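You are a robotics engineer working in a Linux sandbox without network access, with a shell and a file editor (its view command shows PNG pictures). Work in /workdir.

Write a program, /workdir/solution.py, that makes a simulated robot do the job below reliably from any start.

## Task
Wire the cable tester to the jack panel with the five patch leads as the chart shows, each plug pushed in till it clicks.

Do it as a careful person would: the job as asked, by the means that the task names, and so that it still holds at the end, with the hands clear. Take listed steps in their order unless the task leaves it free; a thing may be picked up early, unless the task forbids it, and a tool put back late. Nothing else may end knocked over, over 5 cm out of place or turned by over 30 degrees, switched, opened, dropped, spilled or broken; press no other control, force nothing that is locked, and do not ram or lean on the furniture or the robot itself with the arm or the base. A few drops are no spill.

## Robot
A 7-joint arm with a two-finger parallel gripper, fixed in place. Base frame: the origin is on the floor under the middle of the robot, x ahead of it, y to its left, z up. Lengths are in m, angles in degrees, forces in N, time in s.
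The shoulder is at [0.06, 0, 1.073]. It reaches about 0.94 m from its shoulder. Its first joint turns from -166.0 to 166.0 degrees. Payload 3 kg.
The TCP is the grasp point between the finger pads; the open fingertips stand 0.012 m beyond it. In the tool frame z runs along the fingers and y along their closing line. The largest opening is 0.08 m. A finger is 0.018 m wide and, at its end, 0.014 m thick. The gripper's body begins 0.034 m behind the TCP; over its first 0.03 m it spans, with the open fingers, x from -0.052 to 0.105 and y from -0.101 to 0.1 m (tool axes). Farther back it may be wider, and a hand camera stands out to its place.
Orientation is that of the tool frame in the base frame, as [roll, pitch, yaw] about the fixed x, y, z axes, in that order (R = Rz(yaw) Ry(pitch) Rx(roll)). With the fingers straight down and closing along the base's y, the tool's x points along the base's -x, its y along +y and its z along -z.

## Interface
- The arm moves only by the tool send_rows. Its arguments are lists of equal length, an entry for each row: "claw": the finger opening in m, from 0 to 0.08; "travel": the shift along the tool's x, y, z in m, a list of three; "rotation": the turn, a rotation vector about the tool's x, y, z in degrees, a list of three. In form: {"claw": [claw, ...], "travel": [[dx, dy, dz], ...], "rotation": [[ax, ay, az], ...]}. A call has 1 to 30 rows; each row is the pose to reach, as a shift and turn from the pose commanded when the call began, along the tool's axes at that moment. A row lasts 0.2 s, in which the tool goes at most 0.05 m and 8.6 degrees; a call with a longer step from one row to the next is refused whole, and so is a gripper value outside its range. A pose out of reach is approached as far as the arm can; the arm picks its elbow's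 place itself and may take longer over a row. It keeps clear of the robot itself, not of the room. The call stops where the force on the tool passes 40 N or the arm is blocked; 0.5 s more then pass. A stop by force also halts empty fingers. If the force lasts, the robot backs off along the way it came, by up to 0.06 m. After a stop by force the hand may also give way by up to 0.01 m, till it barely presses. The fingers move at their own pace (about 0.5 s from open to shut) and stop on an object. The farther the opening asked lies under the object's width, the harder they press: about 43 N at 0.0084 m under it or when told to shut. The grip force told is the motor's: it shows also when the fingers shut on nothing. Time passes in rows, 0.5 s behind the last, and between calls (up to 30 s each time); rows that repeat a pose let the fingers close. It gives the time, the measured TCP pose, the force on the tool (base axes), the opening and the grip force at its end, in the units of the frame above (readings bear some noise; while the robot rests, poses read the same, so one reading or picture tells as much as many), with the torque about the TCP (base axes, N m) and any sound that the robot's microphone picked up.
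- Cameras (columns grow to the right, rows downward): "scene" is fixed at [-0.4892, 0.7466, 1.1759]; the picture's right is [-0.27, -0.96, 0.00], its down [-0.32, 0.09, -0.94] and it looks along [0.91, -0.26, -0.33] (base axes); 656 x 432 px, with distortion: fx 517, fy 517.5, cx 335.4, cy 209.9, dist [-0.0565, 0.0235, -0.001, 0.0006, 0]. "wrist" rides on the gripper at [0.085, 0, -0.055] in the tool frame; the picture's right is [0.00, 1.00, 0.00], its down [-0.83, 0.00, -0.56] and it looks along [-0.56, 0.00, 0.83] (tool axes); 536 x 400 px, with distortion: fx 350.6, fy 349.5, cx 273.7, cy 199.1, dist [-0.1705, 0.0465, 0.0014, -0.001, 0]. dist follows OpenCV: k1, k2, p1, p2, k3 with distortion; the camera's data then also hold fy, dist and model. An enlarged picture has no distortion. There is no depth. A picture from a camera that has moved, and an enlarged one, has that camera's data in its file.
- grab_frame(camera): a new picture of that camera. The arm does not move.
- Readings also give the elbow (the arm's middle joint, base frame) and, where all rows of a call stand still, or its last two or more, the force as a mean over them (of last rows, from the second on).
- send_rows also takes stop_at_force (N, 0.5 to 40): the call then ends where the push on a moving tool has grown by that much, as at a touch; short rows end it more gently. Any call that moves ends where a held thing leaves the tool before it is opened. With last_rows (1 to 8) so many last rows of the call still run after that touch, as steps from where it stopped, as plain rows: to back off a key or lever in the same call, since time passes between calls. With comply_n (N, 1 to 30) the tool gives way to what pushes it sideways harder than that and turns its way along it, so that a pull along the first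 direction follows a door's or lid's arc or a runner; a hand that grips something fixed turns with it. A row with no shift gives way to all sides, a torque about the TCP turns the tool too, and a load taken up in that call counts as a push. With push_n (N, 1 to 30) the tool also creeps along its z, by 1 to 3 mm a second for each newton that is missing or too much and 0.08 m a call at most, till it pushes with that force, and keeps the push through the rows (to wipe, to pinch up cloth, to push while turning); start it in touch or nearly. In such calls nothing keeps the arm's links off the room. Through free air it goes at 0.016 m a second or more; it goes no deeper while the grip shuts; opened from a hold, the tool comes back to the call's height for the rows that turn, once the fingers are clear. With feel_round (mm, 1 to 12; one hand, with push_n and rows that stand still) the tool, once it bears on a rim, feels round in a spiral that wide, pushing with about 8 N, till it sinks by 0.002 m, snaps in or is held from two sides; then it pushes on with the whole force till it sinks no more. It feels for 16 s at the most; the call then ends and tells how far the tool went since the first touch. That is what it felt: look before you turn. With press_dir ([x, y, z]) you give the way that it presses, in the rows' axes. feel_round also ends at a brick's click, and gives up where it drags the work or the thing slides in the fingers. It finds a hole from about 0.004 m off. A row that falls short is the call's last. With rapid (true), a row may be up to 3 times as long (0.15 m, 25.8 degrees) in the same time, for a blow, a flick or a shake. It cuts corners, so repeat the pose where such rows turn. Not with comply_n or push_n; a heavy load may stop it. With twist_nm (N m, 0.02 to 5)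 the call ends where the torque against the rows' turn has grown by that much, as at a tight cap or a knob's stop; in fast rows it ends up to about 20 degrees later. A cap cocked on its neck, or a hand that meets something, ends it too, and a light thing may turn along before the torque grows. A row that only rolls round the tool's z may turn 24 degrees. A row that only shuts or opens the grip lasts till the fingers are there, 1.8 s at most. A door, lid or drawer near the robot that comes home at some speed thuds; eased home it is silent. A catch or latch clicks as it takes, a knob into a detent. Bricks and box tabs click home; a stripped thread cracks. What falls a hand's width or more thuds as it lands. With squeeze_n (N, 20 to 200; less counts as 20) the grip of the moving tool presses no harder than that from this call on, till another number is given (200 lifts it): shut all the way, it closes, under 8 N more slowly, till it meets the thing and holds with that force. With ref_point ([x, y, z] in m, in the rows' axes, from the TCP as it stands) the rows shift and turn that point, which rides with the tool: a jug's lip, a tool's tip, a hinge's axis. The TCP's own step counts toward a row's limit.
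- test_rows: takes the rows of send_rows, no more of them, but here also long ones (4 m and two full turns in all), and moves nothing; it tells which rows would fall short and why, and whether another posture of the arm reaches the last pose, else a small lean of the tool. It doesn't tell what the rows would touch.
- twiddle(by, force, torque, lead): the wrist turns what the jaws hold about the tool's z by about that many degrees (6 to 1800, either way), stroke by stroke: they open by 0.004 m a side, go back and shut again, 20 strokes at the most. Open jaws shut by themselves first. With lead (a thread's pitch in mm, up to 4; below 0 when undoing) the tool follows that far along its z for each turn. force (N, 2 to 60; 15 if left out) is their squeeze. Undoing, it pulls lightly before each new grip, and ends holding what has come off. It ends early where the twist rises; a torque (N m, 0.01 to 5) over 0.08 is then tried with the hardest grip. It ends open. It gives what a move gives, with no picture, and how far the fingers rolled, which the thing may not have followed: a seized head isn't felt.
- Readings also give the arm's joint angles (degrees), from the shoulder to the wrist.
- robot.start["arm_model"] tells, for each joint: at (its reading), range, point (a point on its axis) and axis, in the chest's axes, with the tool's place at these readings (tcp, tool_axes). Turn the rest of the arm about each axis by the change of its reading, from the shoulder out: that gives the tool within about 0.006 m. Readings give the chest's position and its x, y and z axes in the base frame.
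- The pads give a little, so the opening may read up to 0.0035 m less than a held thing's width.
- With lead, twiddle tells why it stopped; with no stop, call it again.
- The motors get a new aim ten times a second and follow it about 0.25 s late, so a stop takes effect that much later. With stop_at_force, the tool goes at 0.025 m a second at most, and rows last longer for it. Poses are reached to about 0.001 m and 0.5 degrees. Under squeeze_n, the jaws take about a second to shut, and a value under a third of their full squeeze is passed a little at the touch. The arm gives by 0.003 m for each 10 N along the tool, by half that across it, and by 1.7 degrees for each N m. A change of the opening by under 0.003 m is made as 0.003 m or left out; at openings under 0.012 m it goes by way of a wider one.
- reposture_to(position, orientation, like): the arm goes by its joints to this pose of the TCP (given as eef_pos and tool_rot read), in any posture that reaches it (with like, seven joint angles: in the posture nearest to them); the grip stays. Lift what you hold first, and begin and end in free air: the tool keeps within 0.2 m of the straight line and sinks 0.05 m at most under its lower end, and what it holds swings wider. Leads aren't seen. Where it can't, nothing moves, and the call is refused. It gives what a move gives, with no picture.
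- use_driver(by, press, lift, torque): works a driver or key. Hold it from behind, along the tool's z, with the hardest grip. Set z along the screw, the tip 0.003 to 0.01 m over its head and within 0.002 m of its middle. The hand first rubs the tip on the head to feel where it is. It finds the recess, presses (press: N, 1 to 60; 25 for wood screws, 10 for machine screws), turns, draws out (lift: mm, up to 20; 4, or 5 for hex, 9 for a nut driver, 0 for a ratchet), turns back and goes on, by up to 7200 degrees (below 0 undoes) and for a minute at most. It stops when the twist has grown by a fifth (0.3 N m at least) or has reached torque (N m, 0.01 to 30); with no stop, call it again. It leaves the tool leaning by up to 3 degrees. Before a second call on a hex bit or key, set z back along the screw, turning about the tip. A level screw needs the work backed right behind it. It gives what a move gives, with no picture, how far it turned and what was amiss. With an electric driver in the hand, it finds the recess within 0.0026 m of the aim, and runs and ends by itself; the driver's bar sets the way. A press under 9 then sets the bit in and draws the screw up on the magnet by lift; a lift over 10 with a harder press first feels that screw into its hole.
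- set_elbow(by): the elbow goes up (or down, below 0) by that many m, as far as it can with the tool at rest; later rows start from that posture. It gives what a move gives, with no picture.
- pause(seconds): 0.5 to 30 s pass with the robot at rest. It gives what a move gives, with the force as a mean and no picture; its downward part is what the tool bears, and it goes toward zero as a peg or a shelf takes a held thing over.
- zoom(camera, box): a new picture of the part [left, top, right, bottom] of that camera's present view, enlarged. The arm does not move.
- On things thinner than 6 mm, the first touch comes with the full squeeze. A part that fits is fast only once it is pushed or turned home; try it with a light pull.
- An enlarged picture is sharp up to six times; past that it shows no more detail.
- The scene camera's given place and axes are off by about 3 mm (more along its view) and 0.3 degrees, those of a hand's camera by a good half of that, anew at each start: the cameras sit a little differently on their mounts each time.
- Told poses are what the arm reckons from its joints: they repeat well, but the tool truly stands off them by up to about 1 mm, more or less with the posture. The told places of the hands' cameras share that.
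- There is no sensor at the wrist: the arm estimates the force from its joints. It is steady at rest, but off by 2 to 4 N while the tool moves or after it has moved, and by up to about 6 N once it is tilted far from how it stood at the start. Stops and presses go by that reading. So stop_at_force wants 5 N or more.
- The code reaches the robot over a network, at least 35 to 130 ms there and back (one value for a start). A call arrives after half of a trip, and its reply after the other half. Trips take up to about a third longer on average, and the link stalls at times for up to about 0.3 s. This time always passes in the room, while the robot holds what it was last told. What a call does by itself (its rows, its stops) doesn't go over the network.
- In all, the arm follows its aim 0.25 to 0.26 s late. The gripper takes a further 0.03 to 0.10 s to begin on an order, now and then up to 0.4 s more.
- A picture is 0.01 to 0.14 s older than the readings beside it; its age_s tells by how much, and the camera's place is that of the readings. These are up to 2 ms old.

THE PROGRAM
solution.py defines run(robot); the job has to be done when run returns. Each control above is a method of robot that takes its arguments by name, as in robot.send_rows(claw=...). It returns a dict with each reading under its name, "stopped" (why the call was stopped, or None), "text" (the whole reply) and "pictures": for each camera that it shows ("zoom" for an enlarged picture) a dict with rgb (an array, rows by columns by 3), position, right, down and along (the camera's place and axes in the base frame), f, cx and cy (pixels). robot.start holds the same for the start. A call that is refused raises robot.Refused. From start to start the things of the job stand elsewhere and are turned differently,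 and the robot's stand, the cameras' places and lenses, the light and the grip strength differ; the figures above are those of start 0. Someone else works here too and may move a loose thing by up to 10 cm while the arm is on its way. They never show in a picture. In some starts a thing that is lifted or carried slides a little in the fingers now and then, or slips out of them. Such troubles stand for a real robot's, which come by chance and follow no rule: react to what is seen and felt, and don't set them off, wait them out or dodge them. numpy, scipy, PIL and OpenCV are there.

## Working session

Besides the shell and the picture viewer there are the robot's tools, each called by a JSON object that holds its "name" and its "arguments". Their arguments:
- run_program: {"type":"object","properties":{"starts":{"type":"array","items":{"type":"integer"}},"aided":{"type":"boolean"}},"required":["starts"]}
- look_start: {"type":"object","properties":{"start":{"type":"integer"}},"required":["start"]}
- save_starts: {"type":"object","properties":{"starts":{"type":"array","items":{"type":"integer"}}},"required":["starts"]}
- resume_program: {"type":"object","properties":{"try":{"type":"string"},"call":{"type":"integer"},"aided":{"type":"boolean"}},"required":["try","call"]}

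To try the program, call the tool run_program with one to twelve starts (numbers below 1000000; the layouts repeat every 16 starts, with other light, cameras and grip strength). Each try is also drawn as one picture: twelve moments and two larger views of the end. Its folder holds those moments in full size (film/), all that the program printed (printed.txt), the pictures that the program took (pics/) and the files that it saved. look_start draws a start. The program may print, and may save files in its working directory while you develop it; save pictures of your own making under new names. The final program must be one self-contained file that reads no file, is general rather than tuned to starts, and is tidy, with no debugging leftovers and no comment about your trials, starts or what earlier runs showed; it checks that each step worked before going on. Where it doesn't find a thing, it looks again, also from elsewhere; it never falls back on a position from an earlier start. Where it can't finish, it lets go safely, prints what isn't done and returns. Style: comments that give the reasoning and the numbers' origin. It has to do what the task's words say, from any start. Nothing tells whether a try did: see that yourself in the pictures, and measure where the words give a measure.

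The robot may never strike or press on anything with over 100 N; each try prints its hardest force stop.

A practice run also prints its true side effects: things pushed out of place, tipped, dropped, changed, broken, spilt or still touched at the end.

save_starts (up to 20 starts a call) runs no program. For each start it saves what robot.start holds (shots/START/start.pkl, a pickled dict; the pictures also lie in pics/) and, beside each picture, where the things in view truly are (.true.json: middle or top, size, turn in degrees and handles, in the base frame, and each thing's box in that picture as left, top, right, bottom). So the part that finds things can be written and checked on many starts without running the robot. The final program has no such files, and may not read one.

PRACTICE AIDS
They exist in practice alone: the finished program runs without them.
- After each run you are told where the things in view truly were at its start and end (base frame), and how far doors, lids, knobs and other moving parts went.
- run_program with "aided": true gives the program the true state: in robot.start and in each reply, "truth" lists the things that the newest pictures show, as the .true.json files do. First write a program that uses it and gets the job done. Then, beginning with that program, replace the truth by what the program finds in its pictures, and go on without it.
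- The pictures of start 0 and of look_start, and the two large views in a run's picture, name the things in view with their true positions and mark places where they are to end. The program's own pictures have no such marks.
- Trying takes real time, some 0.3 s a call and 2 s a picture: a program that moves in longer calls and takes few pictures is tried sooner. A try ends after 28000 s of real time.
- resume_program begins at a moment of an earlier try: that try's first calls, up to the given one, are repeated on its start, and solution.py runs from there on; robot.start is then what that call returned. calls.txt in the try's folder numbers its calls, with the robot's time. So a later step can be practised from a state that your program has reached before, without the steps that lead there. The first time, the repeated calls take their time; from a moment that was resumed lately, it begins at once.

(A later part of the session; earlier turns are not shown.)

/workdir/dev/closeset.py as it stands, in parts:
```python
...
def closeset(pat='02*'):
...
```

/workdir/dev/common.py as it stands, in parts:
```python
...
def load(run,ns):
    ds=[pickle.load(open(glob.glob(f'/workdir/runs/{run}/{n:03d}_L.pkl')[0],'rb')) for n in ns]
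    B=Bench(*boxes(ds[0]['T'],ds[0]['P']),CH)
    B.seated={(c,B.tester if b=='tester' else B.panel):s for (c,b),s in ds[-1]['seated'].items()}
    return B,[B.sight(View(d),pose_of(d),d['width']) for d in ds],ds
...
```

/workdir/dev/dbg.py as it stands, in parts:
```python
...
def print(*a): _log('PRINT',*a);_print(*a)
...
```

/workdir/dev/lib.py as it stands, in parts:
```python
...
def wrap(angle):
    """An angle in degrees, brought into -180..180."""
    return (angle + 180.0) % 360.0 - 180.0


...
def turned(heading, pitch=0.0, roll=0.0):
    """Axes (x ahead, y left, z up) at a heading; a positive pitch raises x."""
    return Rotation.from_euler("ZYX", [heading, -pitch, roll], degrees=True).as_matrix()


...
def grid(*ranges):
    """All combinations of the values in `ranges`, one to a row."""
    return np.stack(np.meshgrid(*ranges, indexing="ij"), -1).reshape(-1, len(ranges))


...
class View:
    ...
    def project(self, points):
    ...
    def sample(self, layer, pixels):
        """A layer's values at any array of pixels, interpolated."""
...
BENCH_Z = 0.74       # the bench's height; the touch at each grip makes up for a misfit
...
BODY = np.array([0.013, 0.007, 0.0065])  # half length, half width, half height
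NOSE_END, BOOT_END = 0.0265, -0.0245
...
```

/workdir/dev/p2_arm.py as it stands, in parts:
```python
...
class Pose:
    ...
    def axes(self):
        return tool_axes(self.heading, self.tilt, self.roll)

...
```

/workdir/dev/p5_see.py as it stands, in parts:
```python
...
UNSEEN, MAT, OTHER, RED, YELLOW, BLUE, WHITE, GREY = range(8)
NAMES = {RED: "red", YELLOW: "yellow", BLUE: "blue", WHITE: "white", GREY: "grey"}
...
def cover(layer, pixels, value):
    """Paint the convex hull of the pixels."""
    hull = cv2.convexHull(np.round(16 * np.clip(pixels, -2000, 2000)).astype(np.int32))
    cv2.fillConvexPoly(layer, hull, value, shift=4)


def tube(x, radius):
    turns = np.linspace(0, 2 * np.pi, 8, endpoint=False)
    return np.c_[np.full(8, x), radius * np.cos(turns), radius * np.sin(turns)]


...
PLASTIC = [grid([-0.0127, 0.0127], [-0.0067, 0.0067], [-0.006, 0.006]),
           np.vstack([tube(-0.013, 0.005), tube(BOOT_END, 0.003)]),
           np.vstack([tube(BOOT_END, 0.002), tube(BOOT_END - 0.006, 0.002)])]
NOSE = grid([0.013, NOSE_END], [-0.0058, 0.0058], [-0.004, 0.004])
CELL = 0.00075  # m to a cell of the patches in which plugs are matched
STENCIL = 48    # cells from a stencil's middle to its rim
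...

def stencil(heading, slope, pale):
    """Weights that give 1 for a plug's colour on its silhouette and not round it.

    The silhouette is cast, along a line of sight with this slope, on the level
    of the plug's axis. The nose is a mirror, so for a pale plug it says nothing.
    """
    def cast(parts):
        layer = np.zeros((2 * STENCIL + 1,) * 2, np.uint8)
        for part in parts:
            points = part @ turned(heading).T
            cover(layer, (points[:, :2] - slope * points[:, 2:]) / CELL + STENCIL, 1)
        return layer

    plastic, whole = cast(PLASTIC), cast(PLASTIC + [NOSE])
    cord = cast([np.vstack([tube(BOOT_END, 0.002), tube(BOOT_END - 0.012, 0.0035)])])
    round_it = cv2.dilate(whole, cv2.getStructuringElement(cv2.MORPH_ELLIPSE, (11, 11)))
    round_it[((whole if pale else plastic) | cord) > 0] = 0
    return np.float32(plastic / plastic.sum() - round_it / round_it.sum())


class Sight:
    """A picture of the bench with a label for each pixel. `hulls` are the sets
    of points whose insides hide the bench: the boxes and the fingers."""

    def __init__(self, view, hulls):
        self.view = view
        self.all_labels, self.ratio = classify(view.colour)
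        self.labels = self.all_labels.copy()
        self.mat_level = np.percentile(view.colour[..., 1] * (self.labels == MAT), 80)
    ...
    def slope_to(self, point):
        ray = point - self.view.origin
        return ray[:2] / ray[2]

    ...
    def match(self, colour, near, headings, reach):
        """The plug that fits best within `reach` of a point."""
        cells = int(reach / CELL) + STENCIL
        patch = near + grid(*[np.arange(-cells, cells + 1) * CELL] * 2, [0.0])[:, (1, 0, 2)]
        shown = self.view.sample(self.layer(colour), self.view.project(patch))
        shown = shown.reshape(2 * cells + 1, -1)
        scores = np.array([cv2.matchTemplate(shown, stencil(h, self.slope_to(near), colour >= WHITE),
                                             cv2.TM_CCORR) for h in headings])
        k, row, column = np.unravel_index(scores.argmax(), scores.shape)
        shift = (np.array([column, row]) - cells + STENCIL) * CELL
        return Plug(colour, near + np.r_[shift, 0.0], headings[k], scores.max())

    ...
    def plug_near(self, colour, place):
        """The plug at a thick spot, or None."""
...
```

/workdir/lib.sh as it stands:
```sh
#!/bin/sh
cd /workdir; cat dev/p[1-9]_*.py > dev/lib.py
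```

View /workdir/pics/t.png

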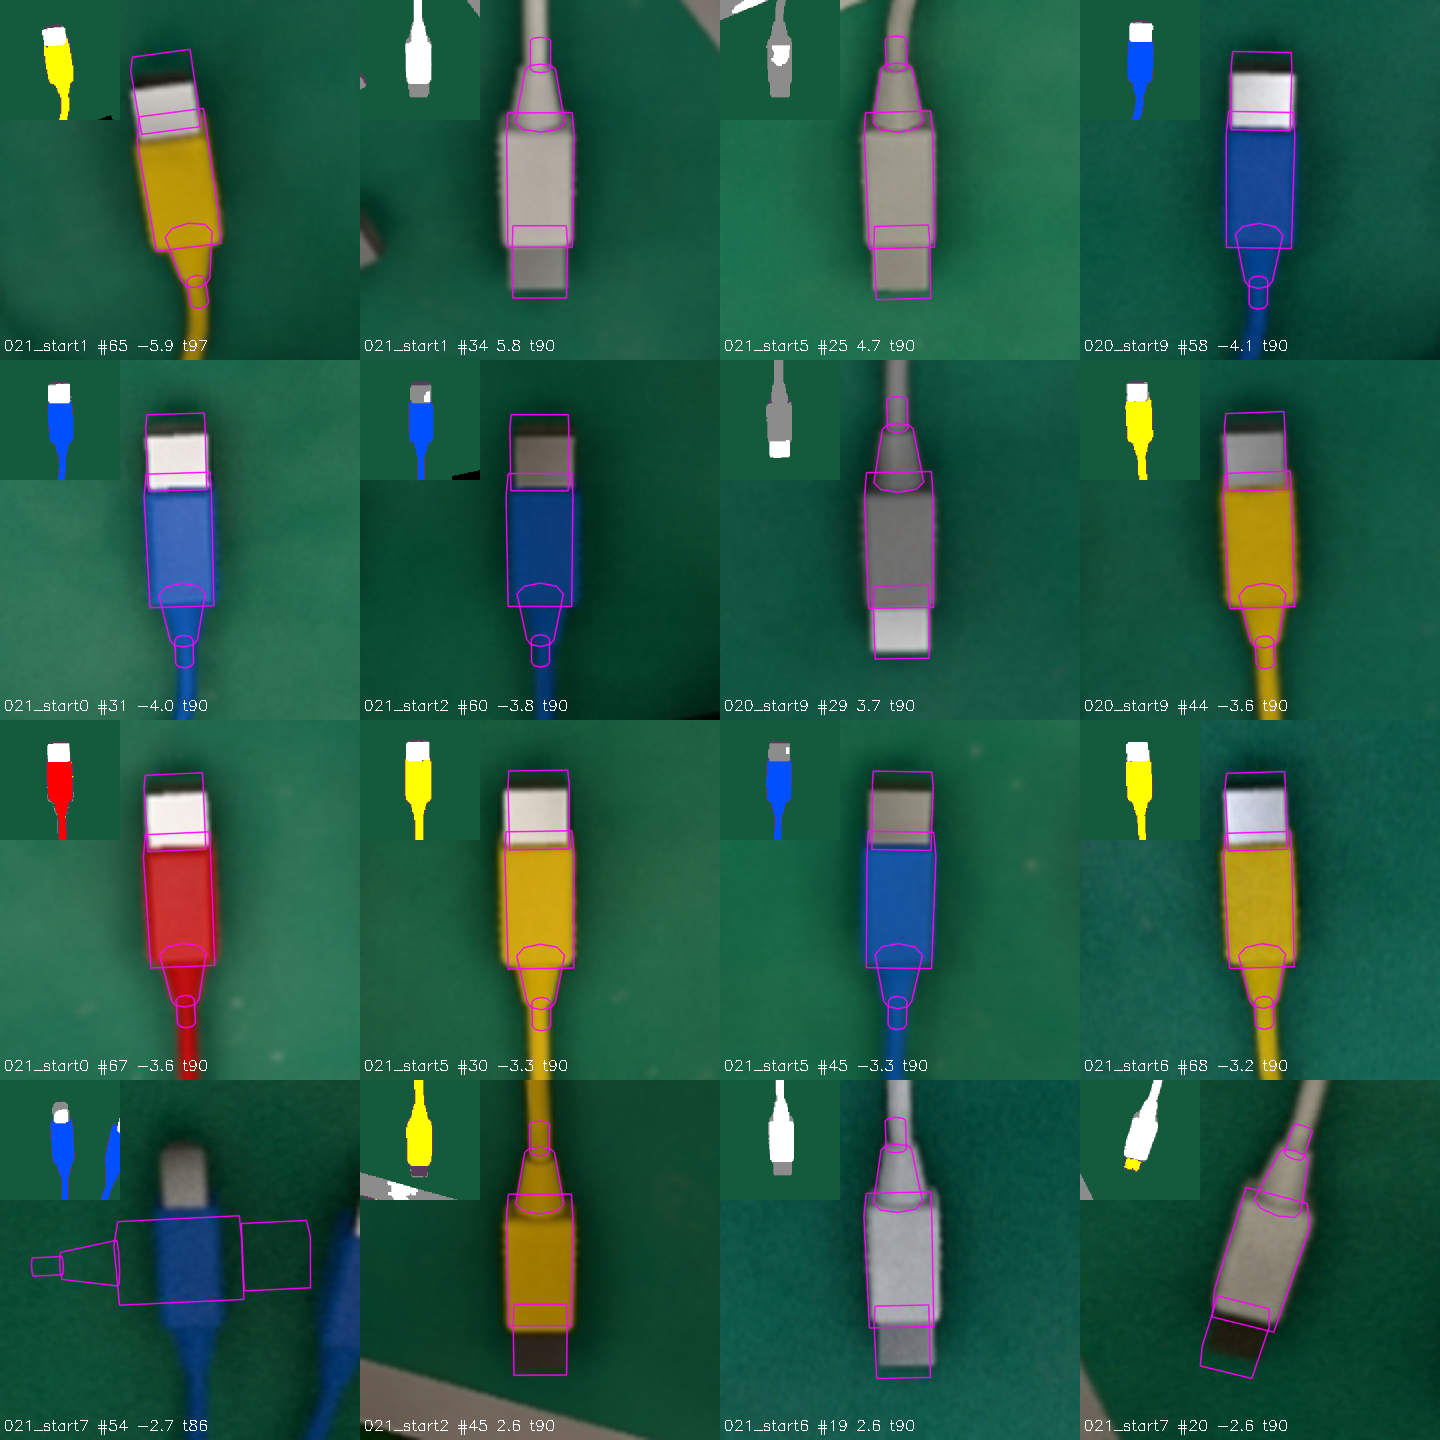

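```bash
cd /workdir && python - <<'EOF'
import re
s=open('dev/p5_see.py').read()
old=s[s.index('def stencil('):s.index('class Sight:')]
new='''def stencil(heading, slope, with_nose):
    """Weights that give 1 for a plug's colour on its silhouette and not round it.

    The silhouette is cast, along a line of sight with this slope, on the level
    of the plug's axis. The nose is a mirror, and may be as pale as a pale plug.
    """
    def cast(*parts):
        layer = np.zeros((2 * STENCIL + 1,) * 2, np.uint8)
        for part in parts:
            points = part @ turned(heading).T
            cover(layer, (points[:, :2] - slope * points[:, 2:]) / CELL + STENCIL, 1)
        return layer

    # The nose hides what is lower than its own top.
    shape = cast(*PLASTIC) & ~cast(NOSE) | cast(np.maximum(PLASTIC[0], (-1, -1, NOSE[:, 2].max())))
    if with_nose:
        shape |= cast(NOSE[NOSE[:, 2] > 0])
    round_it = cv2.dilate(cast(*PLASTIC, NOSE), cv2.getStructuringElement(cv2.MORPH_ELLIPSE, (11, 11)))
    round_it[(shape | cast(np.vstack([tube(BOOT_END, 0.002), tube(BOOT_END - 0.012, 0.0035)]))) > 0] = 0
    return np.float32(shape / shape.sum() - round_it / round_it.sum())


'''
s=s.replace(old,new)
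s=s.replace('''        scores = np.array([cv2.matchTemplate(shown, stencil(h, self.slope_to(near), colour >= WHITE),
                                             cv2.TM_CCORR) for h in headings])
''','''        noses = (False, True) if colour >= WHITE else (False,)
        scores = np.array([[cv2.matchTemplate(shown, stencil(h, self.slope_to(near), nose), cv2.TM_CCORR)
                            for h in headings] for nose in noses]).max(0)
''')
open('dev/p5_see.py','w').write(s)
EOF
./lib.sh; cat > dev/t_close2.py <<'EOF'
from closeset import *
from multiprocessing import Pool
def one(d):
    B,(s,),(p,)=load(d['run'],[d['n']]);v=s.view
    ts=[t for t in p['truth'] if t['name']==NAMES[d['colour']]+' patch plug']
    t=min(ts,key=lambda t:np.linalg.norm(v.project(np.array(t['centre']))-v.centre))
    c=np.array(t['centre']);r=s.plug_near(d['colour'],np.r_[c[:2]+(.002,-.002),BENCH_Z+BODY[2]])
    if r is None: return [np.nan]*5
    e=(r.middle-c)@r.axes*1000+(1,0,0)
    return [e[0],e[1],wrap(r.heading-t['yaw']-90),r.score,s.slope_to(c)@r.axes[:2,0]]
S=closeset();R=np.array(Pool(8).map(one,S))
ok=np.array([d['tilt']==90 for d in S])
for c in NAMES:
  for sg in (1,-1):
    m=ok&np.array([d['colour']==c for d in S])&(R[:,4]*sg>0)
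    print(NAMES[c],sg,np.round(np.sort(R[m,0]),1),'sc',R[m,3].min().round(2) if m.any() else 0)
print(np.nanstd(R[ok],0),np.isnan(R[:,0]).sum(),np.sort(np.abs(R[:,2]))[-5:])
EOF
cd dev && python t_close2.py; python t_plug.py 2>&1 | tail -8; grep -n "w 0.012" ../runs/02*/log.txt | cut -c1-150
```

```text
red 1 [0.6 1.2 1.4 1.5] sc 0.92
red -1 [-1.4 -1.1 -0.8 -0.4 -0.3 -0.2 -0.2 -0.1  0.1  0.5  0.6  0.6  0.7  0.7  0.9  1.   1.4  2.8] sc 0.92
yellow 1 [1.1 1.1 1.3 1.4] sc 0.9
yellow -1 [-1.8 -1.1 -0.9 -0.8 -0.3 -0.1  0.1  0.2  0.4  0.5  0.6  1.1  1.2  1.3  1.6  1.6  2.1  2.3  2.8] sc 0.84
blue 1 [0.1 0.5 0.6 0.7 1.5 2.1] sc 0.91
blue -1 [-1.1 -0.8 -0.7 -0.5  0.   0.2  0.4  0.4  0.5  0.6  0.6  0.8  0.9  0.9  1.1  1.3  1.5] sc 0.91
white 1 [-0.8] sc 0.92
white -1 [-3.1 -2.5 -1.8 -1.7 -1.5 -1.5 -1.3 -1.2 -1.2 -1.  -1.  -0.6 -0.   0.4  0.7  0.7  1.   1.3  8.3  8.9  9.5 10.1 10.4 10.5 11. ] sc 0.78
grey 1 [-0.6 -0.6 -0.5] sc 0.9
grey -1 [-2.9 -1.  -0.8 -0.8 -0.4 -0.3 -0.3  0.2  0.5  1.1  1.8  4.7  7.5  8.8  9.1  9.5  9.6 10.2] sc 0.81
[ 3.176  0.674 23.592  0.042  0.346] 0 [  6.  89. 178. 180. 180.]
Traceback (most recent call last):
  File "/workdir/dev/t_plug.py", line 36, in <module>
    e=E[E[:,4]==c];print(NAMES[c],len(e),'mean',e.mean(0)[:4],'sd',e.std(0)[:4],'max',abs(e).max(0)[:3],'min score',np.sort(e[:,3])[:4])
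        ~^^^^^
IndexError: too many indices for array: array is 1-dimensional, but 2 were indexed
../runs/021_start0/log.txt:49:[390s #41 c216]   w 0.0124 F 43.2 rise 0.8
../runs/021_start0/log.txt:51:[412s #42 c225]   in hand [-1.7 -0.6  0.9] tilt 89 yaw 155 w 0.0124
../runs/021_start0/log.txt:53:[432s #43 c230]   in hand [-2.6 -0.9  0.2] tilt 85 yaw 91 w 0.0122
```

```bash
cd /workdir && cat > dev/t_close3.py <<'EOF'
from closeset import *
S=[d for d in closeset() if d['colour']>=WHITE]
tiles=[]
for d in S:
    B,(s,),(p,)=load(d['run'],[d['n']]);v=s.view
    ts=[t for t in p['truth'] if t['name']==NAMES[d['colour']]+' patch plug']
    t=min(ts,key=lambda t:np.linalg.norm(v.project(np.array(t['centre']))-v.centre))
    c=np.array(t['centre']);r=s.plug_near(d['colour'],np.r_[c[:2]+(.002,-.002),BENCH_Z+BODY[2]])
    e=(r.middle-c)@r.axes*1000+(1,0,0)
    if abs(e[0])<2.8: continue
    patch=r.middle+grid(*[np.arange(-48,49)*CELL]*2,[0.])[:,(1,0,2)]
    px=v.project(patch);sh=v.sample(s.layer(d['colour']),px).reshape(97,97);rgb=v.sample(v.rgb,px).reshape(97,97,3)
    sc=[]
    st=[stencil(r.heading,s.slope_to(r.middle),n) for n in (False,True)];sc=[(x*sh).sum() for x in st];x=st[int(np.argmax(sc))]
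    im=np.hstack([rgb,np.uint8(np.dstack([sh*255,(x>0)*160,(x<0)*200]))]);im=cv2.resize(im,None,fx=2,fy=2,interpolation=cv2.INTER_NEAREST)
    cv2.putText(im,f"{e[0]:.1f} {wrap(r.heading-t['yaw']-90):.0f} {sc[0]:.2f} {sc[1]:.2f}",(3,15),0,.5,(255,255,255),1);tiles.append(im)
    if len(tiles)==12: break
cv2.imwrite('/workdir/pics/t.png',np.vstack([np.hstack(tiles[i:i+3]) for i in range(0,12,3)])[...,::-1])
EOF
cd dev && python t_close3.py
```

```text
(no output)
```

View /workdir/pics/t.png

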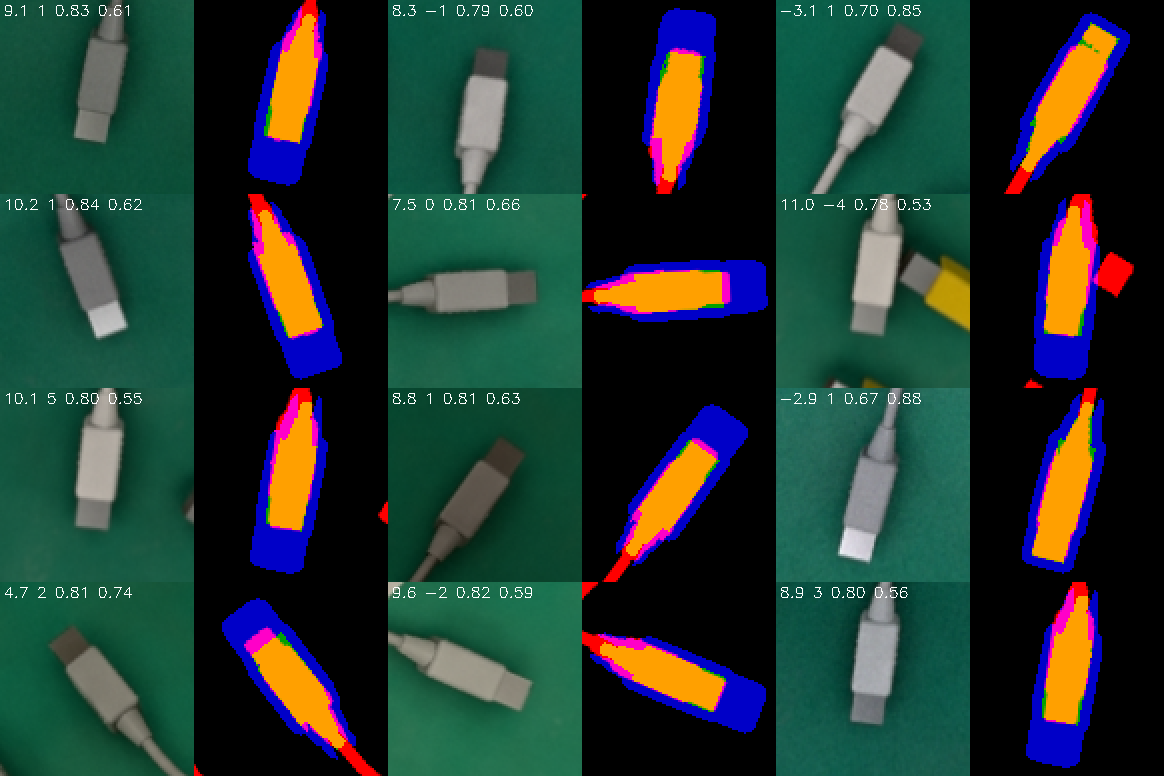

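```bash
cd /workdir && python - <<'EOF'
s=open('dev/p5_see.py').read()
old=s[s.index('def stencil('):s.index('class Sight:')]
new='''def stencil(heading, slope, pale):
    """Weights for a plug's colour and for the mat; a perfect silhouette sums to 1.

    The silhouette is cast, along a line of sight with this slope, on the level
    of the plug's axis. The nose is a mirror: it may look like a pale plug, but
    never like the mat.
    """
    def cast(*parts):
        layer = np.zeros((2 * STENCIL + 1,) * 2, np.uint8)
        for part in parts:
            points = part @ turned(heading).T
            cover(layer, (points[:, :2] - slope * points[:, 2:]) / CELL + STENCIL, 1)
        return layer

    # The nose hides those parts of the body that are lower than its own top.
    nose_top = NOSE[:, 2].max()
    plastic = cast(*PLASTIC) & ~cast(NOSE) | cast(np.maximum(PLASTIC[0], (-1, -1, nose_top)))
    whole = cast(*PLASTIC, NOSE)
    cord = cast(np.vstack([tube(BOOT_END, 0.002), tube(BOOT_END - 0.012, 0.0035)]))
    round_it = cv2.dilate(whole, cv2.getStructuringElement(cv2.MORPH_ELLIPSE, (11, 11)))
    round_it[((whole if pale else plastic) | cord) > 0] = 0
    nose = cast(NOSE[NOSE[:, 2] == nose_top]) & ~plastic
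    return np.float32(np.dstack([plastic / plastic.sum() - round_it / round_it.sum(),
                                 -1.0 * pale * nose / plastic.sum()]))


'''
s=s.replace(old,new)
old=s[s.index('        shown = self.view.sample(self.layer(colour), self.view.project(patch))'):s.index('        k, row, column = np.unravel_index(scores.argmax(), scores.shape)')]
new='''        layers = np.dstack([self.layer(colour), self.layer(MAT)])
        shown = self.view.sample(layers, self.view.project(patch)).reshape(2 * cells + 1, -1, 2)
        scores = np.array([cv2.matchTemplate(shown, stencil(h, self.slope_to(near), colour >= WHITE),
                                             cv2.TM_CCORR) for h in headings])
'''
s=s.replace(old,new)
s=s.replace('NOSE = grid([0.013, NOSE_END]','NOSE = grid([0.013, NOSE_END - 0.001]')
open('dev/p5_see.py','w').write(s)
EOF
./lib.sh; cd dev; python t_close2.py; cat t_plug.py | head -40
```

```text
red 1 [0.6 1.2 1.4 1.5] sc 0.92
red -1 [-1.4 -1.1 -0.8 -0.4 -0.3 -0.2 -0.2 -0.1  0.1  0.5  0.6  0.6  0.7  0.7  0.9  1.   1.4  2.8] sc 0.91
yellow 1 [1.1 1.1 1.3 1.4] sc 0.9
yellow -1 [-1.8 -1.1 -0.9 -0.8 -0.3 -0.1  0.1  0.2  0.4  0.5  0.6  1.1  1.2  1.3  1.6  1.6  2.1  2.3  2.8] sc 0.84
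blue 1 [0.1 0.5 0.6 0.7 1.5 2.1] sc 0.91
blue -1 [-1.1 -0.8 -0.7 -0.5  0.   0.2  0.4  0.4  0.5  0.6  0.6  0.8  0.9  0.9  1.1  1.3  1.5] sc 0.91
white 1 [-0.8] sc 0.94
white -1 [-4.6 -3.  -2.5 -2.4 -2.3 -2.3 -2.  -1.8 -1.7 -1.6 -1.5 -1.5 -1.4 -1.4 -1.3 -1.2 -1.2 -1.1 -1.1 -1.1 -1.1 -1.  -0.2 -0.1  0.3] sc 0.82
grey 1 [-0.6 -0.6 -0.2] sc 0.9
grey -1 [-3.1 -3.  -2.7 -1.7 -1.7 -1.5 -1.3 -1.1 -1.  -0.9 -0.8 -0.6 -0.5 -0.4 -0.4 -0.3 -0.3  0.1] sc 0.85
[ 1.328  0.659 23.621  0.031  0.345] 0 [  8.  89. 178. 178. 180.]
import sys,pickle,glob,time;sys.path.insert(0,'dev')
from lib import *
np.set_printoptions(linewidth=200,suppress=True,precision=3)
runs=sorted(glob.glob('runs/009*')+glob.glob('runs/01[01]*'),key=lambda r:int(r.split('start')[1])%16)
E=[];t0=time.time();tiles=[]
PAL=np.array([(0,0,0),(20,90,60),(90,60,90),(255,0,0),(255,255,0),(0,80,255),(255,255,255),(140,140,140)],np.uint8)
for r in runs:
    d=pickle.load(open(r+'/L3.pkl','rb'));T=Box('t',5,.101,.1,.062);T.origin,T.heading=d['origin'],d['heading']
    d=pickle.load(open(r+'/L4.pkl','rb'));P=Box('t',6,.113,.05,.049);P.origin,P.heading=d['origin'],d['heading']
    S=[];tr={}
    for o in ('O0','O1','O2'):
        d=pickle.load(open(r+f'/{o}.pkl','rb'));v=View(d)
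        f=finger_points(0.08);n=len(f)//2
        hulls=[B.origin+block((0,-B.half_width,-0.044),(B.depth,B.half_width,B.top),0.05)@B.axes.T for B in (T,P)]+[d['tcp']+p@d['axes'].T for p in (f[:n],f[n:])]
        hulls+=[B.origin+block((B.depth/2-0.016,-B.half_width-0.02,-0.044),(B.depth/2+0.016,B.half_width+0.02,-0.04),0.05)@B.axes.T for B in (T,P)]
        S.append(Sight(v,hulls))
        for t in d['truth']:
            if t['name'].endswith('plug') and all(np.linalg.norm(np.subtract(t['centre'],k))>0.005 for k in tr): tr[tuple(t['centre'])]=t
    plan=Plan(T,S);tiles.append(PAL[plan.labels][::-1,::-1][:,60:-40])
    def wanted(p):
        l=T.local(p);return plan.inside(p)>-0.012 and l[0]<(0.1 if -0.42<l[1]<0.16 else 0.28)
    ps=distinct([p for s in S for p in s.plugs(wanted)])
    tr=list(tr.values());got=set()
    for p in ps:
        t=min(tr,key=lambda t:np.linalg.norm(t['centre']-p.middle))
        e=turned(t['yaw']+90).T@(p.middle-t['centre'])*1000+(1,0,0)
        if np.linalg.norm(e)>8 or t['name'].split()[0]!=NAMES[p.colour] or abs(wrap(p.heading-t['yaw']-90))>15:
            print(r[5:],'FALSE',NAMES[p.colour],round(p.score,2),T.local(p.middle)[:2],e.round(),t and round(wrap(p.heading-t['yaw']-90)))
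        else:
            E.append([e[0],e[1],wrap(p.heading-t['yaw']-90),p.score,p.colour]);got.add(id(t))
    for t in tr:
        if id(t) not in got: print(r,'MISSED',t['name'],T.local(np.array(t['centre'])))
    if len(tr)!=10 or abs(plan.front+0.18)>0.006 or abs(plan.ends[0]+0.69)>0.01 or abs(plan.ends[1]-0.445)>0.01: print(r,len(tr),plan.front,plan.ends)
E=np.array(E)
for c in NAMES:
    e=E[E[:,4]==c];print(NAMES[c],len(e),'mean',e.mean(0)[:4],'sd',e.std(0)[:4],'max',abs(e).max(0)[:3],'min score',np.sort(e[:,3])[:4])
print(time.time()-t0)
cv2.imwrite('pics/a.png',np.vstack([np.hstack([tiles[k] for k in ks]) for ks in ((0,4),(12,14),(6,13))])[...,::-1])
```

```bash
cd /workdir && python dev/t_plug.py; sed -n 46,70p runs/021_start0/log.txt | cut -c1-220; grep -n -B3 -A3 "passed\|40 N" runs/021_start8/log.txt runs/020_start9/log.txt | cut -c1-260
```

```text
red 32 mean [ 1.269  0.627 -0.531  0.9  ] sd [1.574 0.841 1.172 0.023] max [5.927 2.4   3.   ] min score [0.846 0.853 0.861 0.87 ]
yellow 32 mean [ 1.299  0.725 -0.625  0.892] sd [1.119 1.271 1.139 0.033] max [3.527 3.69  3.   ] min score [0.742 0.84  0.843 0.863]
blue 32 mean [1.2   0.084 0.312 0.916] sd [0.963 0.872 1.158 0.015] max [4.027 2.002 3.   ] min score [0.868 0.894 0.895 0.896]
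white 32 mean [-0.56  -0.628  0.812  0.827] sd [1.382 0.972 1.014 0.043] max [3.986 2.286 3.   ] min score [0.695 0.701 0.743 0.791]
grey 32 mean [-0.413  0.009  0.344  0.871] sd [1.296 0.931 0.592 0.04 ] max [4.242 2.27  2.   ] min score [0.754 0.775 0.777 0.81 ]
158.8016128540039
[366s #40 c203] survey 3 seated wP wT bT bP  | r[2,258]h148 r[30,306]h148 y[-161,43]h180 y[-95,112]h152 g[-122,-456]h-150 g[-94,-505]h-150
[378s #41 c206]  close yellow sc 0.85 moved [2.1 0. ] err [ 1.8  0.3 -2.5] -1 size [0.014, 0.013, 0.051] tilt 90 [0.74, 0.758]
[378s #41 c206]  take yellow 0 25 skew 0  twist 154
[390s #41 c216]   w 0.0124 F 43.2 rise 0.8
[390s #41 c216]  lay panel -1.0 0.22
[412s #42 c225]   in hand [-1.7 -0.6  0.9] tilt 89 yaw 155 w 0.0124
[430s #42 c226]   push 25 4 False [13.9  1.5  1.3] [38, 31, 10, 137, 20, -13, -20] t: 429.7; eef_pos: [0.4568, 0.3909, 0.7947]; tool_rot: [179.1, 24.6, -134.7]; wrist_force: [-8.2, -5.9, 2.6]; mean force: [-5.98, -4.61, 
[432s #43 c230]   in hand [-2.6 -0.9  0.2] tilt 85 yaw 91 w 0.0122
[450s #43 c231]   push 30 8 False [12.8 -2.2 -7.2] [38, 32, 10, 136, 19, -13, -19] t: 450.4; eef_pos: [0.4591, 0.3883, 0.7869]; tool_rot: [179.0, 24.5, -135.6]; wrist_force: [-4.0, -7.5, -0.8]; mean force: [-5.46, -4.21,
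[451s #43 c232] PRINT Trying again, as the yellow plug did not click into the panel.
[454s #43 c233]  set down [-127, -320, -28]
[474s #46 c245] survey 3 seated wP wT bT bP  | r[2,258]h146 r[30,306]h148 y[-149,-318]h-15 y[-175,-266]h-24 g[-122,-456]h-150 g[-94,-504]h-150
[486s #47 c248]  close yellow sc 0.8 moved [ 0.3 -1. ] err [ 2.  -0.8 -2.5] 178 size [0.014, 0.013, 0.051] tilt 91 [0.74, 0.759]
[486s #47 c248]  take yellow 0 25 skew 0  twist 0
[496s #47 c256]   w 0.0135 F 43.0 rise 0.5
[496s #47 c256]  lay panel 1.0 0.31
[516s #48 c264]   in hand [-2.3 -0.7  0.4] tilt 90 yaw 180 w 0.0135
[522s #48 c265]   push 25 4 True [26.   0.3  1.1] [23, 33, 12, 126, -71, 1, 57] 
[538s #51 c275] survey 3 seated wP wT bT bP yP  | r[31,306]h148 r[2,258]h148 y[-164,-4]h34 g[-122,-456]h-150 g[-94,-505]h-150
[547s #52 c278]  close yellow sc 0.91 moved [0. 0.] err [ 1.4 -0.4 -2.5] -180 size [0.014, 0.013, 0.051] tilt 90 [0.74, 0.758]
[547s #52 c278]  take yellow 0 25 skew -30  twist -19
[557s #52 c286]   w 0.0135 F 42.8 rise 0.8
[563s #53 c292]   in hand [ 3.4 -0.7  2.3] tilt 92 yaw 180 w 0.0135
[568s #53 c293]   push 25 4 True [21.6  0.9 -0.2] [23, 48, 47, 115, -93, 36, 90] 
[582s #56 c302] survey 3 seated wP wT bT bP yP yT  | r[2,259]h148 r[30,306]h148 g[-122,-457]h-150 g[-95,-505]h-150
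runs/021_start8/log.txt-37-[320s #34 c170] survey 3 seated wT wP bT bP yP  | r[76,305]h-163 r[93,252]h-161 y[-106,-451]h-71 g[39,-510]h-144 g[71,-556]h-144
runs/021_start8/log.txt-38-[331s #35 c173]  close yellow sc 0.91 moved [-1.  -0.5] err [1.2 0.2 0.5] -1 size [0.014, 0.013, 0.051] tilt 90 [0.74, 0.753]
runs/021_start8/log.txt-39-[331s #35 c173]  take yellow 0 25 skew 0  twist -23
runs/021_start8/log.txt:40:[337s #35 c179] STOPPED send_rows ['stop_at_force'] stopped in row 5: the force on the tool passed its limit at 40 N (the readings are from after the stop); the commanded pose is now [-0.4, 0.1, -1.7] [0.4221, -0.4022, 0.7549]
runs/021_start8/log.txt-41-[341s #35 c181]   w 0.0135 F 32.9 rise 1.1
runs/021_start8/log.txt-42-[349s #36 c186]   in hand [-0.7  0.4  0.1] tilt 94 yaw 0 w 0.0135
runs/021_start8/log.txt-43-[354s #36 c187]   push 25 4 True [23.7  0.   0.8] [9, 26, 18, 149, 48, -22, -26] 
--
runs/021_start8/log.txt-90-[755s #74 c404]   push 25 4 True [23.6  0.8  1.2] [20, 23, -14, 136, 130, 4, -122] 
runs/021_start8/log.txt-91-[766s #77 c412] survey 3 seated wT wP bT bP yP yT rT rP gP gT  | 
runs/021_start8/log.txt-92-[766s #77 c412] PRINT All five leads are wired as the chart shows.
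runs/021_start8/log.txt:93:[766s #77 c412] end; real 1133 cpu 90 repostures 18 {'stopped in row #: the force on the tool changed by as much as was asked; the commanded pos': 13, 'stopped in row #: it sank and bears again, or is held from two sides; the command
```

```bash
cd /workdir && tail -n +30 runs/021_start1/log.txt | cut -c1-200; cat runs/021_start1/printed.txt | tail -20 | cut -c1-200
```

```text
[254s #34 c141]  take white 0 25 skew 0  twist 25
[265s #34 c150]   w 0.0134 F 42.8 rise 1.0
[273s #35 c156]   in hand [-6.7  0.8 -0.4] tilt 90 yaw 1 w 0.0134
[278s #35 c157]   push 25 4 False [26.9  0.7  0.7] [92, 38, -21, 124, 47, 0, -14] t: 278.1; eef_pos: [0.334, 0.5341, 0.7956]; tool_rot: [-179.7, 23.4, -135.2]; wrist_force: [-2.4, 0.9, 3.2]; mean forc
[279s #36 c159]   in hand [-6.4  0.4 -0.2] tilt 92 yaw 1 w 0.0134
[284s #36 c160]   push 30 8 False [27.   0.2  1.1] [92, 37, -21, 124, 47, 0, -14] t: 284.3; eef_pos: [0.334, 0.534, 0.7958]; tool_rot: [-179.8, 23.2, -135.0]; wrist_force: [-2.5, -1.1, 3.7]; mean forc
[286s #36 c161] PRINT Trying again, as the white plug did not click into the tester.
[288s #36 c162]  set down [-107, -20, -28]
[305s #39 c173] survey 3 seated gP gT wP  | r[-146,191]h-171 r[-136,136]h-169 y[-73,33]h167 y[-62,94]h156 b[-110,-450]h-159 b[-128,-397]h-159 w[-97,-18]h28
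[315s #40 c176]  close white sc 0.86 moved [1.4 0.4] err [-0.1 -0.5  0.5] 1 size [0.014, 0.013, 0.051] tilt 90 [0.74, 0.753]
[315s #40 c176]  take white 0 25 skew 0  twist 11
[328s #40 c185]   w 0.0137 F 43.3 rise 1.3
[334s #41 c190]   in hand [-0.6  0.4  0.3] tilt 90 yaw 0 w 0.0134
[339s #41 c191]   push 25 4 True [23.9  0.3  1.6] [92, 37, -21, 125, 49, 0, -16] 
[353s #44 c200] survey 3 seated gP gT wP wT  | r[-136,136]h-169 r[-147,191]h-171 y[-73,33]h167 y[-61,94]h154 b[-110,-449]h-159 b[-129,-397]h-159
[368s #45 c204]  close red sc 0.92 moved [ 3.5 -1.2] err [ 0.5 -0.1  0.5] -1 size [0.014, 0.013, 0.051] tilt 90 [0.74, 0.753]
[368s #45 c204]  take red 0 25 skew 0  twist 154
[380s #45 c212]   w 0.0134 F 42.7 rise 1.0
[380s #45 c212]  lay panel -1.0 0.28
[405s #46 c222]   in hand [-0.1  0.6 -0.2] tilt 90 yaw 1 w 0.0134
[410s #46 c223]   push 25 4 True [23.3 -0.1  1. ] [41, 32, 1, 124, 74, 1, -78] 
[424s #49 c233] survey 3 seated gP gT wP wT rP  | r[-131,-579]h-66 y[-61,94]h154 y[-73,33]h165 b[-110,-450]h-157 b[-128,-397]h-159
[436s #50 c236]  close red sc 0.92 moved [-0.7 -0.3] err [ 1.1 -0.5  0.5] 0 size [0.014, 0.013, 0.051] tilt 90 [0.74, 0.753]
[436s #50 c236]  take red 0 25 skew 0  twist -26
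[446s #50 c244]   w 0.0134 F 43.1 rise 1.2
[458s #51 c251]   in hand [-1.6  1.  -0.3] tilt 92 yaw 0 w 0.0134
[464s #51 c252]   push 25 4 True [24.8 -0.8  1.5] [87, 36, -18, 125, 10, 3, 18] 
[478s #54 c261] survey 3 seated gP gT wP wT rP rT  | y[-61,94]h154 y[-69,33]h167 b[-110,-450]h-158 b[-129,-397]h-159
[488s #55 c264]  close blue sc 0.94 moved [ 0.3 -0.7] err [0.6 0.5 0.5] 2 size [0.014, 0.013, 0.051] tilt 90 [0.74, 0.753]
[488s #55 c264]  take blue 0 25 skew 30  twist -99
[499s #55 c273]   w 0.0134 F 43.0 rise 1.5
[499s #55 c273]  lay panel -1.0 0.28
[523s #56 c281]   in hand [8.1 0.8 0.7] tilt 90 yaw 1 w 0.0134
[527s #56 c282]   push 25 4 True [15.6  0.1  0.7] [47, 33, -10, 123, 82, 8, -86] 
[542s #59 c292] survey 3 seated gP gT wP wT rP rT bP  | y[-61,94]h154 y[-69,33]h167 b[-120,-580]h-51
[554s #60 c295]  close blue sc 0.92 moved [-0.7 -0.1] err [ 1.2 -0.4  0.5] 0 size [0.014, 0.013, 0.051] tilt 90 [0.74, 0.753]
[554s #60 c295]  take blue 0 25 skew 0  twist -11
[565s #60 c303]   w 0.0137 F 42.9 rise 1.5
[576s #61 c309]   in hand [0.1 0.7 1.6] tilt 97 yaw 0 w 0.0134
[584s #61 c310]   push 25 4 True [25.3 -0.3 -0.7] [79, 34, -14, 129, 26, -1, -2] 
[598s #64 c319] survey 3 seated gP gT wP wT rP rT bP bT  | y[-61,94]h154 y[-69,33]h167
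[609s #65 c322]  close yellow sc 0.85 moved [-4.5  0.8] err [-5.9  1.2 -1.5] 1 size [0.014, 0.013, 0.051] tilt 97 [0.739, 0.758]
[609s #65 c322]  take yellow 180 -25 skew 0  twist -44
[622s #65 c332]   w 0.0137 F 42.9 rise 1.4
[623s #65 c333]  set down [-135, 118, -28]
[638s #68 c343] survey 3 seated gP gT wP wT rP rT bP bT  | y[-134,105]h171 y[-78,38]h174
[652s #69 c347]  close yellow sc 0.87 moved [1.  0.2] err [ 0.2  0.3 -1.5] -1 size [0.014, 0.013, 0.051] tilt 90 [0.74, 0.756]
[652s #69 c347]  take yellow 0 25 skew 30  twist 169
[662s #69 c355]   w 0.0137 F 43.4 rise 1.2
[662s #69 c355]  lay panel 1.0 0.34
[689s #70 c365]   in hand [ 0.7  0.2 -0.2] tilt 90 yaw 0 w 0.0134
[694s #70 c366]   push 25 4 True [23.8 -0.5  1.1] [45, 31, -7, 133, -37, -10, 32] 
[733s #77 c383] survey 7 seated gP gT wP wT rP rT bP yP  | y[-42,128]h-137
[733s #77 c383] PRINT Trying again, as the yellow plug cannot be gripped where it lies.
[733s #77 c384] REFUSED send_rows 0.092 is not a number from 0 to 0.08
[733s #77 c384] end; real 1193 cpu 100 repostures 11 {'stopped in row #: the force on the tool changed by as much as was asked; the commanded pos': 12, 'stopped in row #: it sank and bears again, or i
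    self.clear_hand()
    ~~~~~~~~~~~~~~~^^
  File "solution.py", line 1441, in clear_hand
    self.let_go(max(arm.claw, arm.width + 0.012))
    ~~~~~~~~~~~^^^^^^^^^^^^^^^^^^^^^^^^^^^^^^^^^^
  File "solution.py", line 1313, in let_go
    arm.set_claw(claw)
    ~~~~~~~~~~~~^^^^^^
  File "solution.py", line 389, in set_claw
    self.take(self.robot.send_rows(**self.rows([self.pose] * 3)))
              ~~~~~~~~~~~~~~~~~~~~^^^^^^^^^^^^^^^^^^^^^^^^^^^^^^
  File "solution.py", line 1521, in g
    try: r=v(**k)
           ~^^^^^
           ~~~~~~~~~~~~^^
Refused: 0.092 is not a number from 0 to 0.08
```

```bash
cd /workdir && ls runs/021_start8 | grep -v pkl; grep -il "hardest" -r runs/02* --include=*.txt | head; grep -n "" runs/021_start8/calls.txt | sed -n '176,182p;343,352p' | cut -c1-300; grep -n "STOPPED" runs/02*/log.txt | grep -v "changed by\|it sank" | cut -c1-330; sed -n 68,82p runs/021_start8/log.txt | cut -c1-200
```

```text
calls.txt
film
film.png
log.txt
pics
printed.txt
solution.py
176:176 334.1 s test_rows
177:177 335.6 s send_rows
178:178 337.0 s send_rows
179:179 338.5 s send_rows
180:180 339.2 s send_rows
181:181 340.6 s send_rows
182:182 346.8 s send_rows
343:343 655.0 s grab_frame
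344:344 656.6 s send_rows
345:345 660.4 s send_rows
346:346 660.4 s test_rows
347:347 662.3 s send_rows
348:348 663.7 s send_rows
349:349 665.0 s send_rows
350:350 666.4 s send_rows
351:351 668.4 s send_rows
352:352 670.2 s send_rows
runs/020_start9/log.txt:6:[53s #10 c34] STOPPED stopped in row 5: the held thing left the tool; the commanded pose is now the measured one .6, 22.7, 15.6]; elbow: [0.1722, 0.236, 1.2689]; joints allow a turn about the tool's z of: [100.0, -300.0]; chest position: [-0.0, -0.0001, 1.0731]; chest axes: [[1.0, 0.0, 0.0], [0.0, 1.0, 
runs/021_start8/log.txt:40:[337s #35 c179] STOPPED send_rows ['stop_at_force'] stopped in row 5: the force on the tool passed its limit at 40 N (the readings are from after the stop); the commanded pose is now [-0.4, 0.1, -1.7] [0.4221, -0.4022, 0.7549]
[593s #58 c311]  close grey sc 0.94 moved [ 1.7 -1.5] err [-0.3 -0.3  0.5] 0 size [0.014, 0.013, 0.051] tilt 90 [0.74, 0.753]
[593s #58 c311]  take grey 0 25 skew 0  twist -94
[605s #58 c319]   w 0.0135 F 32.6 rise 0.2
[605s #58 c319]  lay panel 1.0 0.34
[628s #59 c328]   in hand [ 0.4 -0.4 -0.3] tilt 88 yaw 0 w 0.0135
[632s #59 c329]   push 25 4 True [22.4 -0.7  1.3] [-5, 24, -10, 136, 105, 9, -117] 
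[643s #62 c337] survey 3 seated wT wP bT bP yP yT rT rP gP  | g[-88,77]h64
[650s #63 c340]  close grey sc 0.93 moved [2. 1.] err [ 2.  -0.   0.5] 1 size [0.014, 0.013, 0.051] tilt 90 [0.74, 0.753]
[655s #64 c343]  close grey sc 0.94 moved [-2.4 -0.2] err [-0.4 -0.3  0.5] -1 size [0.014, 0.013, 0.051] tilt 90 [0.74, 0.753]
[655s #64 c343]  take grey 0 25 skew -15  twist 32
[665s #64 c349] PRINT Trying again, as a finger came down on something beside the grey plug.
[676s #67 c357] survey 3 seated wT wP bT bP yP yT rT rP gP  | g[-88,77]h62
[685s #68 c360]  close grey sc 0.93 moved [ 1.  -0.3] err [ 1.3 -1.2  0.5] -1 size [0.014, 0.013, 0.051] tilt 90 [0.74, 0.753]
[689s #69 c363]  close grey sc 0.94 moved [-1.7 -0. ] err [-0.3 -1.2  0.5] -1 size [0.014, 0.013, 0.051] tilt 90 [0.74, 0.753]
[689s #69 c363]  take grey 0 25 skew -15  twist 30
```

```bash
cd /workdir && grep -n "False" -B3 -A3 runs/02*/log.txt | grep -v "start0\|start1\|start5" | cut -c10-170; python - <<'EOF'
import pickle,glob,numpy as np
for r in sorted(glob.glob('/workdir/runs/02*')):
    f=sorted(glob.glob(r+'/*_L.pkl'))
    if not f: continue
    d=pickle.load(open(f[-1],'rb'))
    if d['T']: print(r[-11:],d['T'][0].round(4),round(d['T'][1],1),d['P'][0].round(4),round(d['P'][1],1))
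EOF
```

```text
start2/log.txt-19-[164s #20 c93]   w 0.0135 F 43.3 rise 2.3
start2/log.txt-20-[164s #20 c93]  lay tester -1.0 0.22
start2/log.txt-21-[189s #21 c103]   in hand [ 3.5 -0.7  2.6] tilt 90 yaw 0 w 0.0134
start2/log.txt:22:[197s #21 c104]   push 25 4 False [17.   0.6 -0.7] [142, -29, -139, 154, 40, -27, -45] t: 197.4; eef_pos: [0.5025, -0.0286, 0.7955]; tool_rot: 
start2/log.txt-23-[199s #22 c107]   in hand [ 3.  -1.2  3.2] tilt 89 yaw 1 w 0.0135
start2/log.txt-24-[203s #22 c108]   push 30 8 True [21.2  0.8 -1.9] [144, -28, -140, 153, 42, -25, -47] 
start2/log.txt-25-[220s #25 c118] survey 3 seated wT wP gT  | r[84,271]h-157 r[64,324]h-159 y[-59,36]h-156 y[-79,88]h-158 b[-65,-425]h167 b[-52,-371]h167 g[-104,

start2/log.txt-63-[528s #54 c279]  take yellow 0 25 skew 0  twist 30
start2/log.txt-64-[540s #54 c289]   w 0.0137 F 42.3 rise 1.8
start2/log.txt-65-[547s #55 c295]   in hand [ 0.1 -1.   0.8] tilt 90 yaw 0 w 0.0137
start2/log.txt:66:[555s #55 c296]   push 25 4 False [20.7  0.5  0.9] [48, 27, -21, 133, 131, -1, -100] t: 554.6; eef_pos: [0.5066, 0.1146, 0.7974]; tool_rot: [17
start2/log.txt-67-[557s #56 c300]   in hand [ 0.4 -1.1  0.1] tilt 90 yaw 0 w 0.0135
start2/log.txt-68-[562s #56 c301]   push 30 8 True [24.2  0.5  0.8] [49, 28, -22, 133, 130, -1, -99] 
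start2/log.txt-69-[566s #56 c304]   short [-91. 107.  87.] 29 [-7, 9, 34, 124, 163, -33, -152]

start4/log.txt-58-[493s #49 c256]  take grey 0 25 skew 0  twist 36
start4/log.txt-59-[504s #49 c264]   w 0.0135 F 34.8 rise 0.9
start4/log.txt-60-[511s #50 c268]   in hand [ 1.2 -0.6 -0.4] tilt 90 yaw 1 w 0.0135
start4/log.txt:61:[529s #50 c269]   push 25 4 False [18.1  1.1  0.6] [28, 26, -4, 131, 93, 9, -111] t: 529.3; eef_pos: [0.5561, 0.1555, 0.7944]; tool_rot: [-179.
start4/log.txt-62-[532s #51 c273]   in hand [1.6 0.1 0.2] tilt 93 yaw -1 w 0.0135
start4/log.txt-63-[537s #51 c274]   push 30 8 True [24.3  1.1  1.9] [29, 26, -6, 132, 80, 10, -98] 
start4/log.txt-64-[548s #54 c282] survey 3 seated wT wP yT yP rT rP gT gP  | b[-76,-409]h114 b[-144,-444]h122


start6/log.txt-21-[154s #19 c90]   short [  6.  10. -49.] 0 [164, -33, -110, 154, 65, -33, -71]
start6/log.txt-22-[155s #19 c91]   short [  6.  11. -47.] 0 [164, -34, -110, 154, 64, -33, -70]
start6/log.txt-23-[155s #20 c92]   in hand [-4.1  0.2  0.3] tilt 90 yaw 1 w 0.0138
start6/log.txt:24:[168s #20 c93]   push 25 4 False [ 7.8 -0.2  0.5] [164, -34, -111, 152, 65, -32, -71] t: 167.9; eef_pos: [0.3841, 0.2965, 0.8412]; tool_rot: [1
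start6/log.txt-25-[169s #20 c94]   short [ -0.   6. -47.] 0 [164, -35, -110, 152, 66, -33, -73]
start6/log.txt-26-[170s #20 c95]   short [ -0.   7. -45.] 0 [164, -35, -111, 152, 65, -33, -72]
start6/log.txt-27-[170s #20 c96]   short [ -1.   7. -43.] -1 [164, -35, -111, 152, 66, -32, -73]
start6/log.txt-28-[170s #21 c97]   in hand [-4.   0.9  0.5] tilt 90 yaw 1 w 0.0138
start6/log.txt:29:[183s #21 c98]   push 30 8 False [ 6.4 -0.7  0.9] [164, -35, -112, 151, 66, -31, -74] t: 183.0; eef_pos: [0.3898, 0.2995, 0.8384]; tool_rot: [1
start6/log.txt-30-[184s #21 c99]   short [-11.  -1. -44.] -1 [164, -36, -111, 150, 67, -32, -76]
start6/log.txt-31-[184s #21 c99] PRINT Trying again, as the white plug did not click into the tester.
start6/log.txt-32-[185s #21 c100]  set down [-107, 0, -28]
/020_start3 [0.451  0.2973 0.7839] 44.3 [0.623  0.1246 0.7841] 44.4
/020_start9 [0.529  0.042  0.7837] -0.1 [ 0.5288 -0.202   0.7835] 0.1
/021_start0 [0.3447 0.5455 0.7836] 45.1 [0.5174 0.3731 0.7835] 45.1
/021_start1 [0.3456 0.5456 0.784 ] 45.4 [0.5181 0.3725 0.7843] 45.4
/021_start2 [0.5293 0.0421 0.7846] 0.2 [ 0.5297 -0.2003  0.7846] -0.0
/021_start4 [0.4148 0.3323 0.7834] 45.2 [0.5875 0.1598 0.7836] 45.2
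/021_start5 [0.4153 0.3326 0.7836] 44.9 [0.5878 0.1601 0.7834] 44.8
/021_start6 [0.4149 0.333  0.7841] 45.0 [0.5874 0.1605 0.7838] 45.0
/021_start7 [0.4147 0.3338 0.7835] 44.9 [0.5871 0.1608 0.7837] 45.0
/021_start8 [0.5301 0.0417 0.7841] 0.2 [ 0.5305 -0.2017  0.7838] 0.2
```

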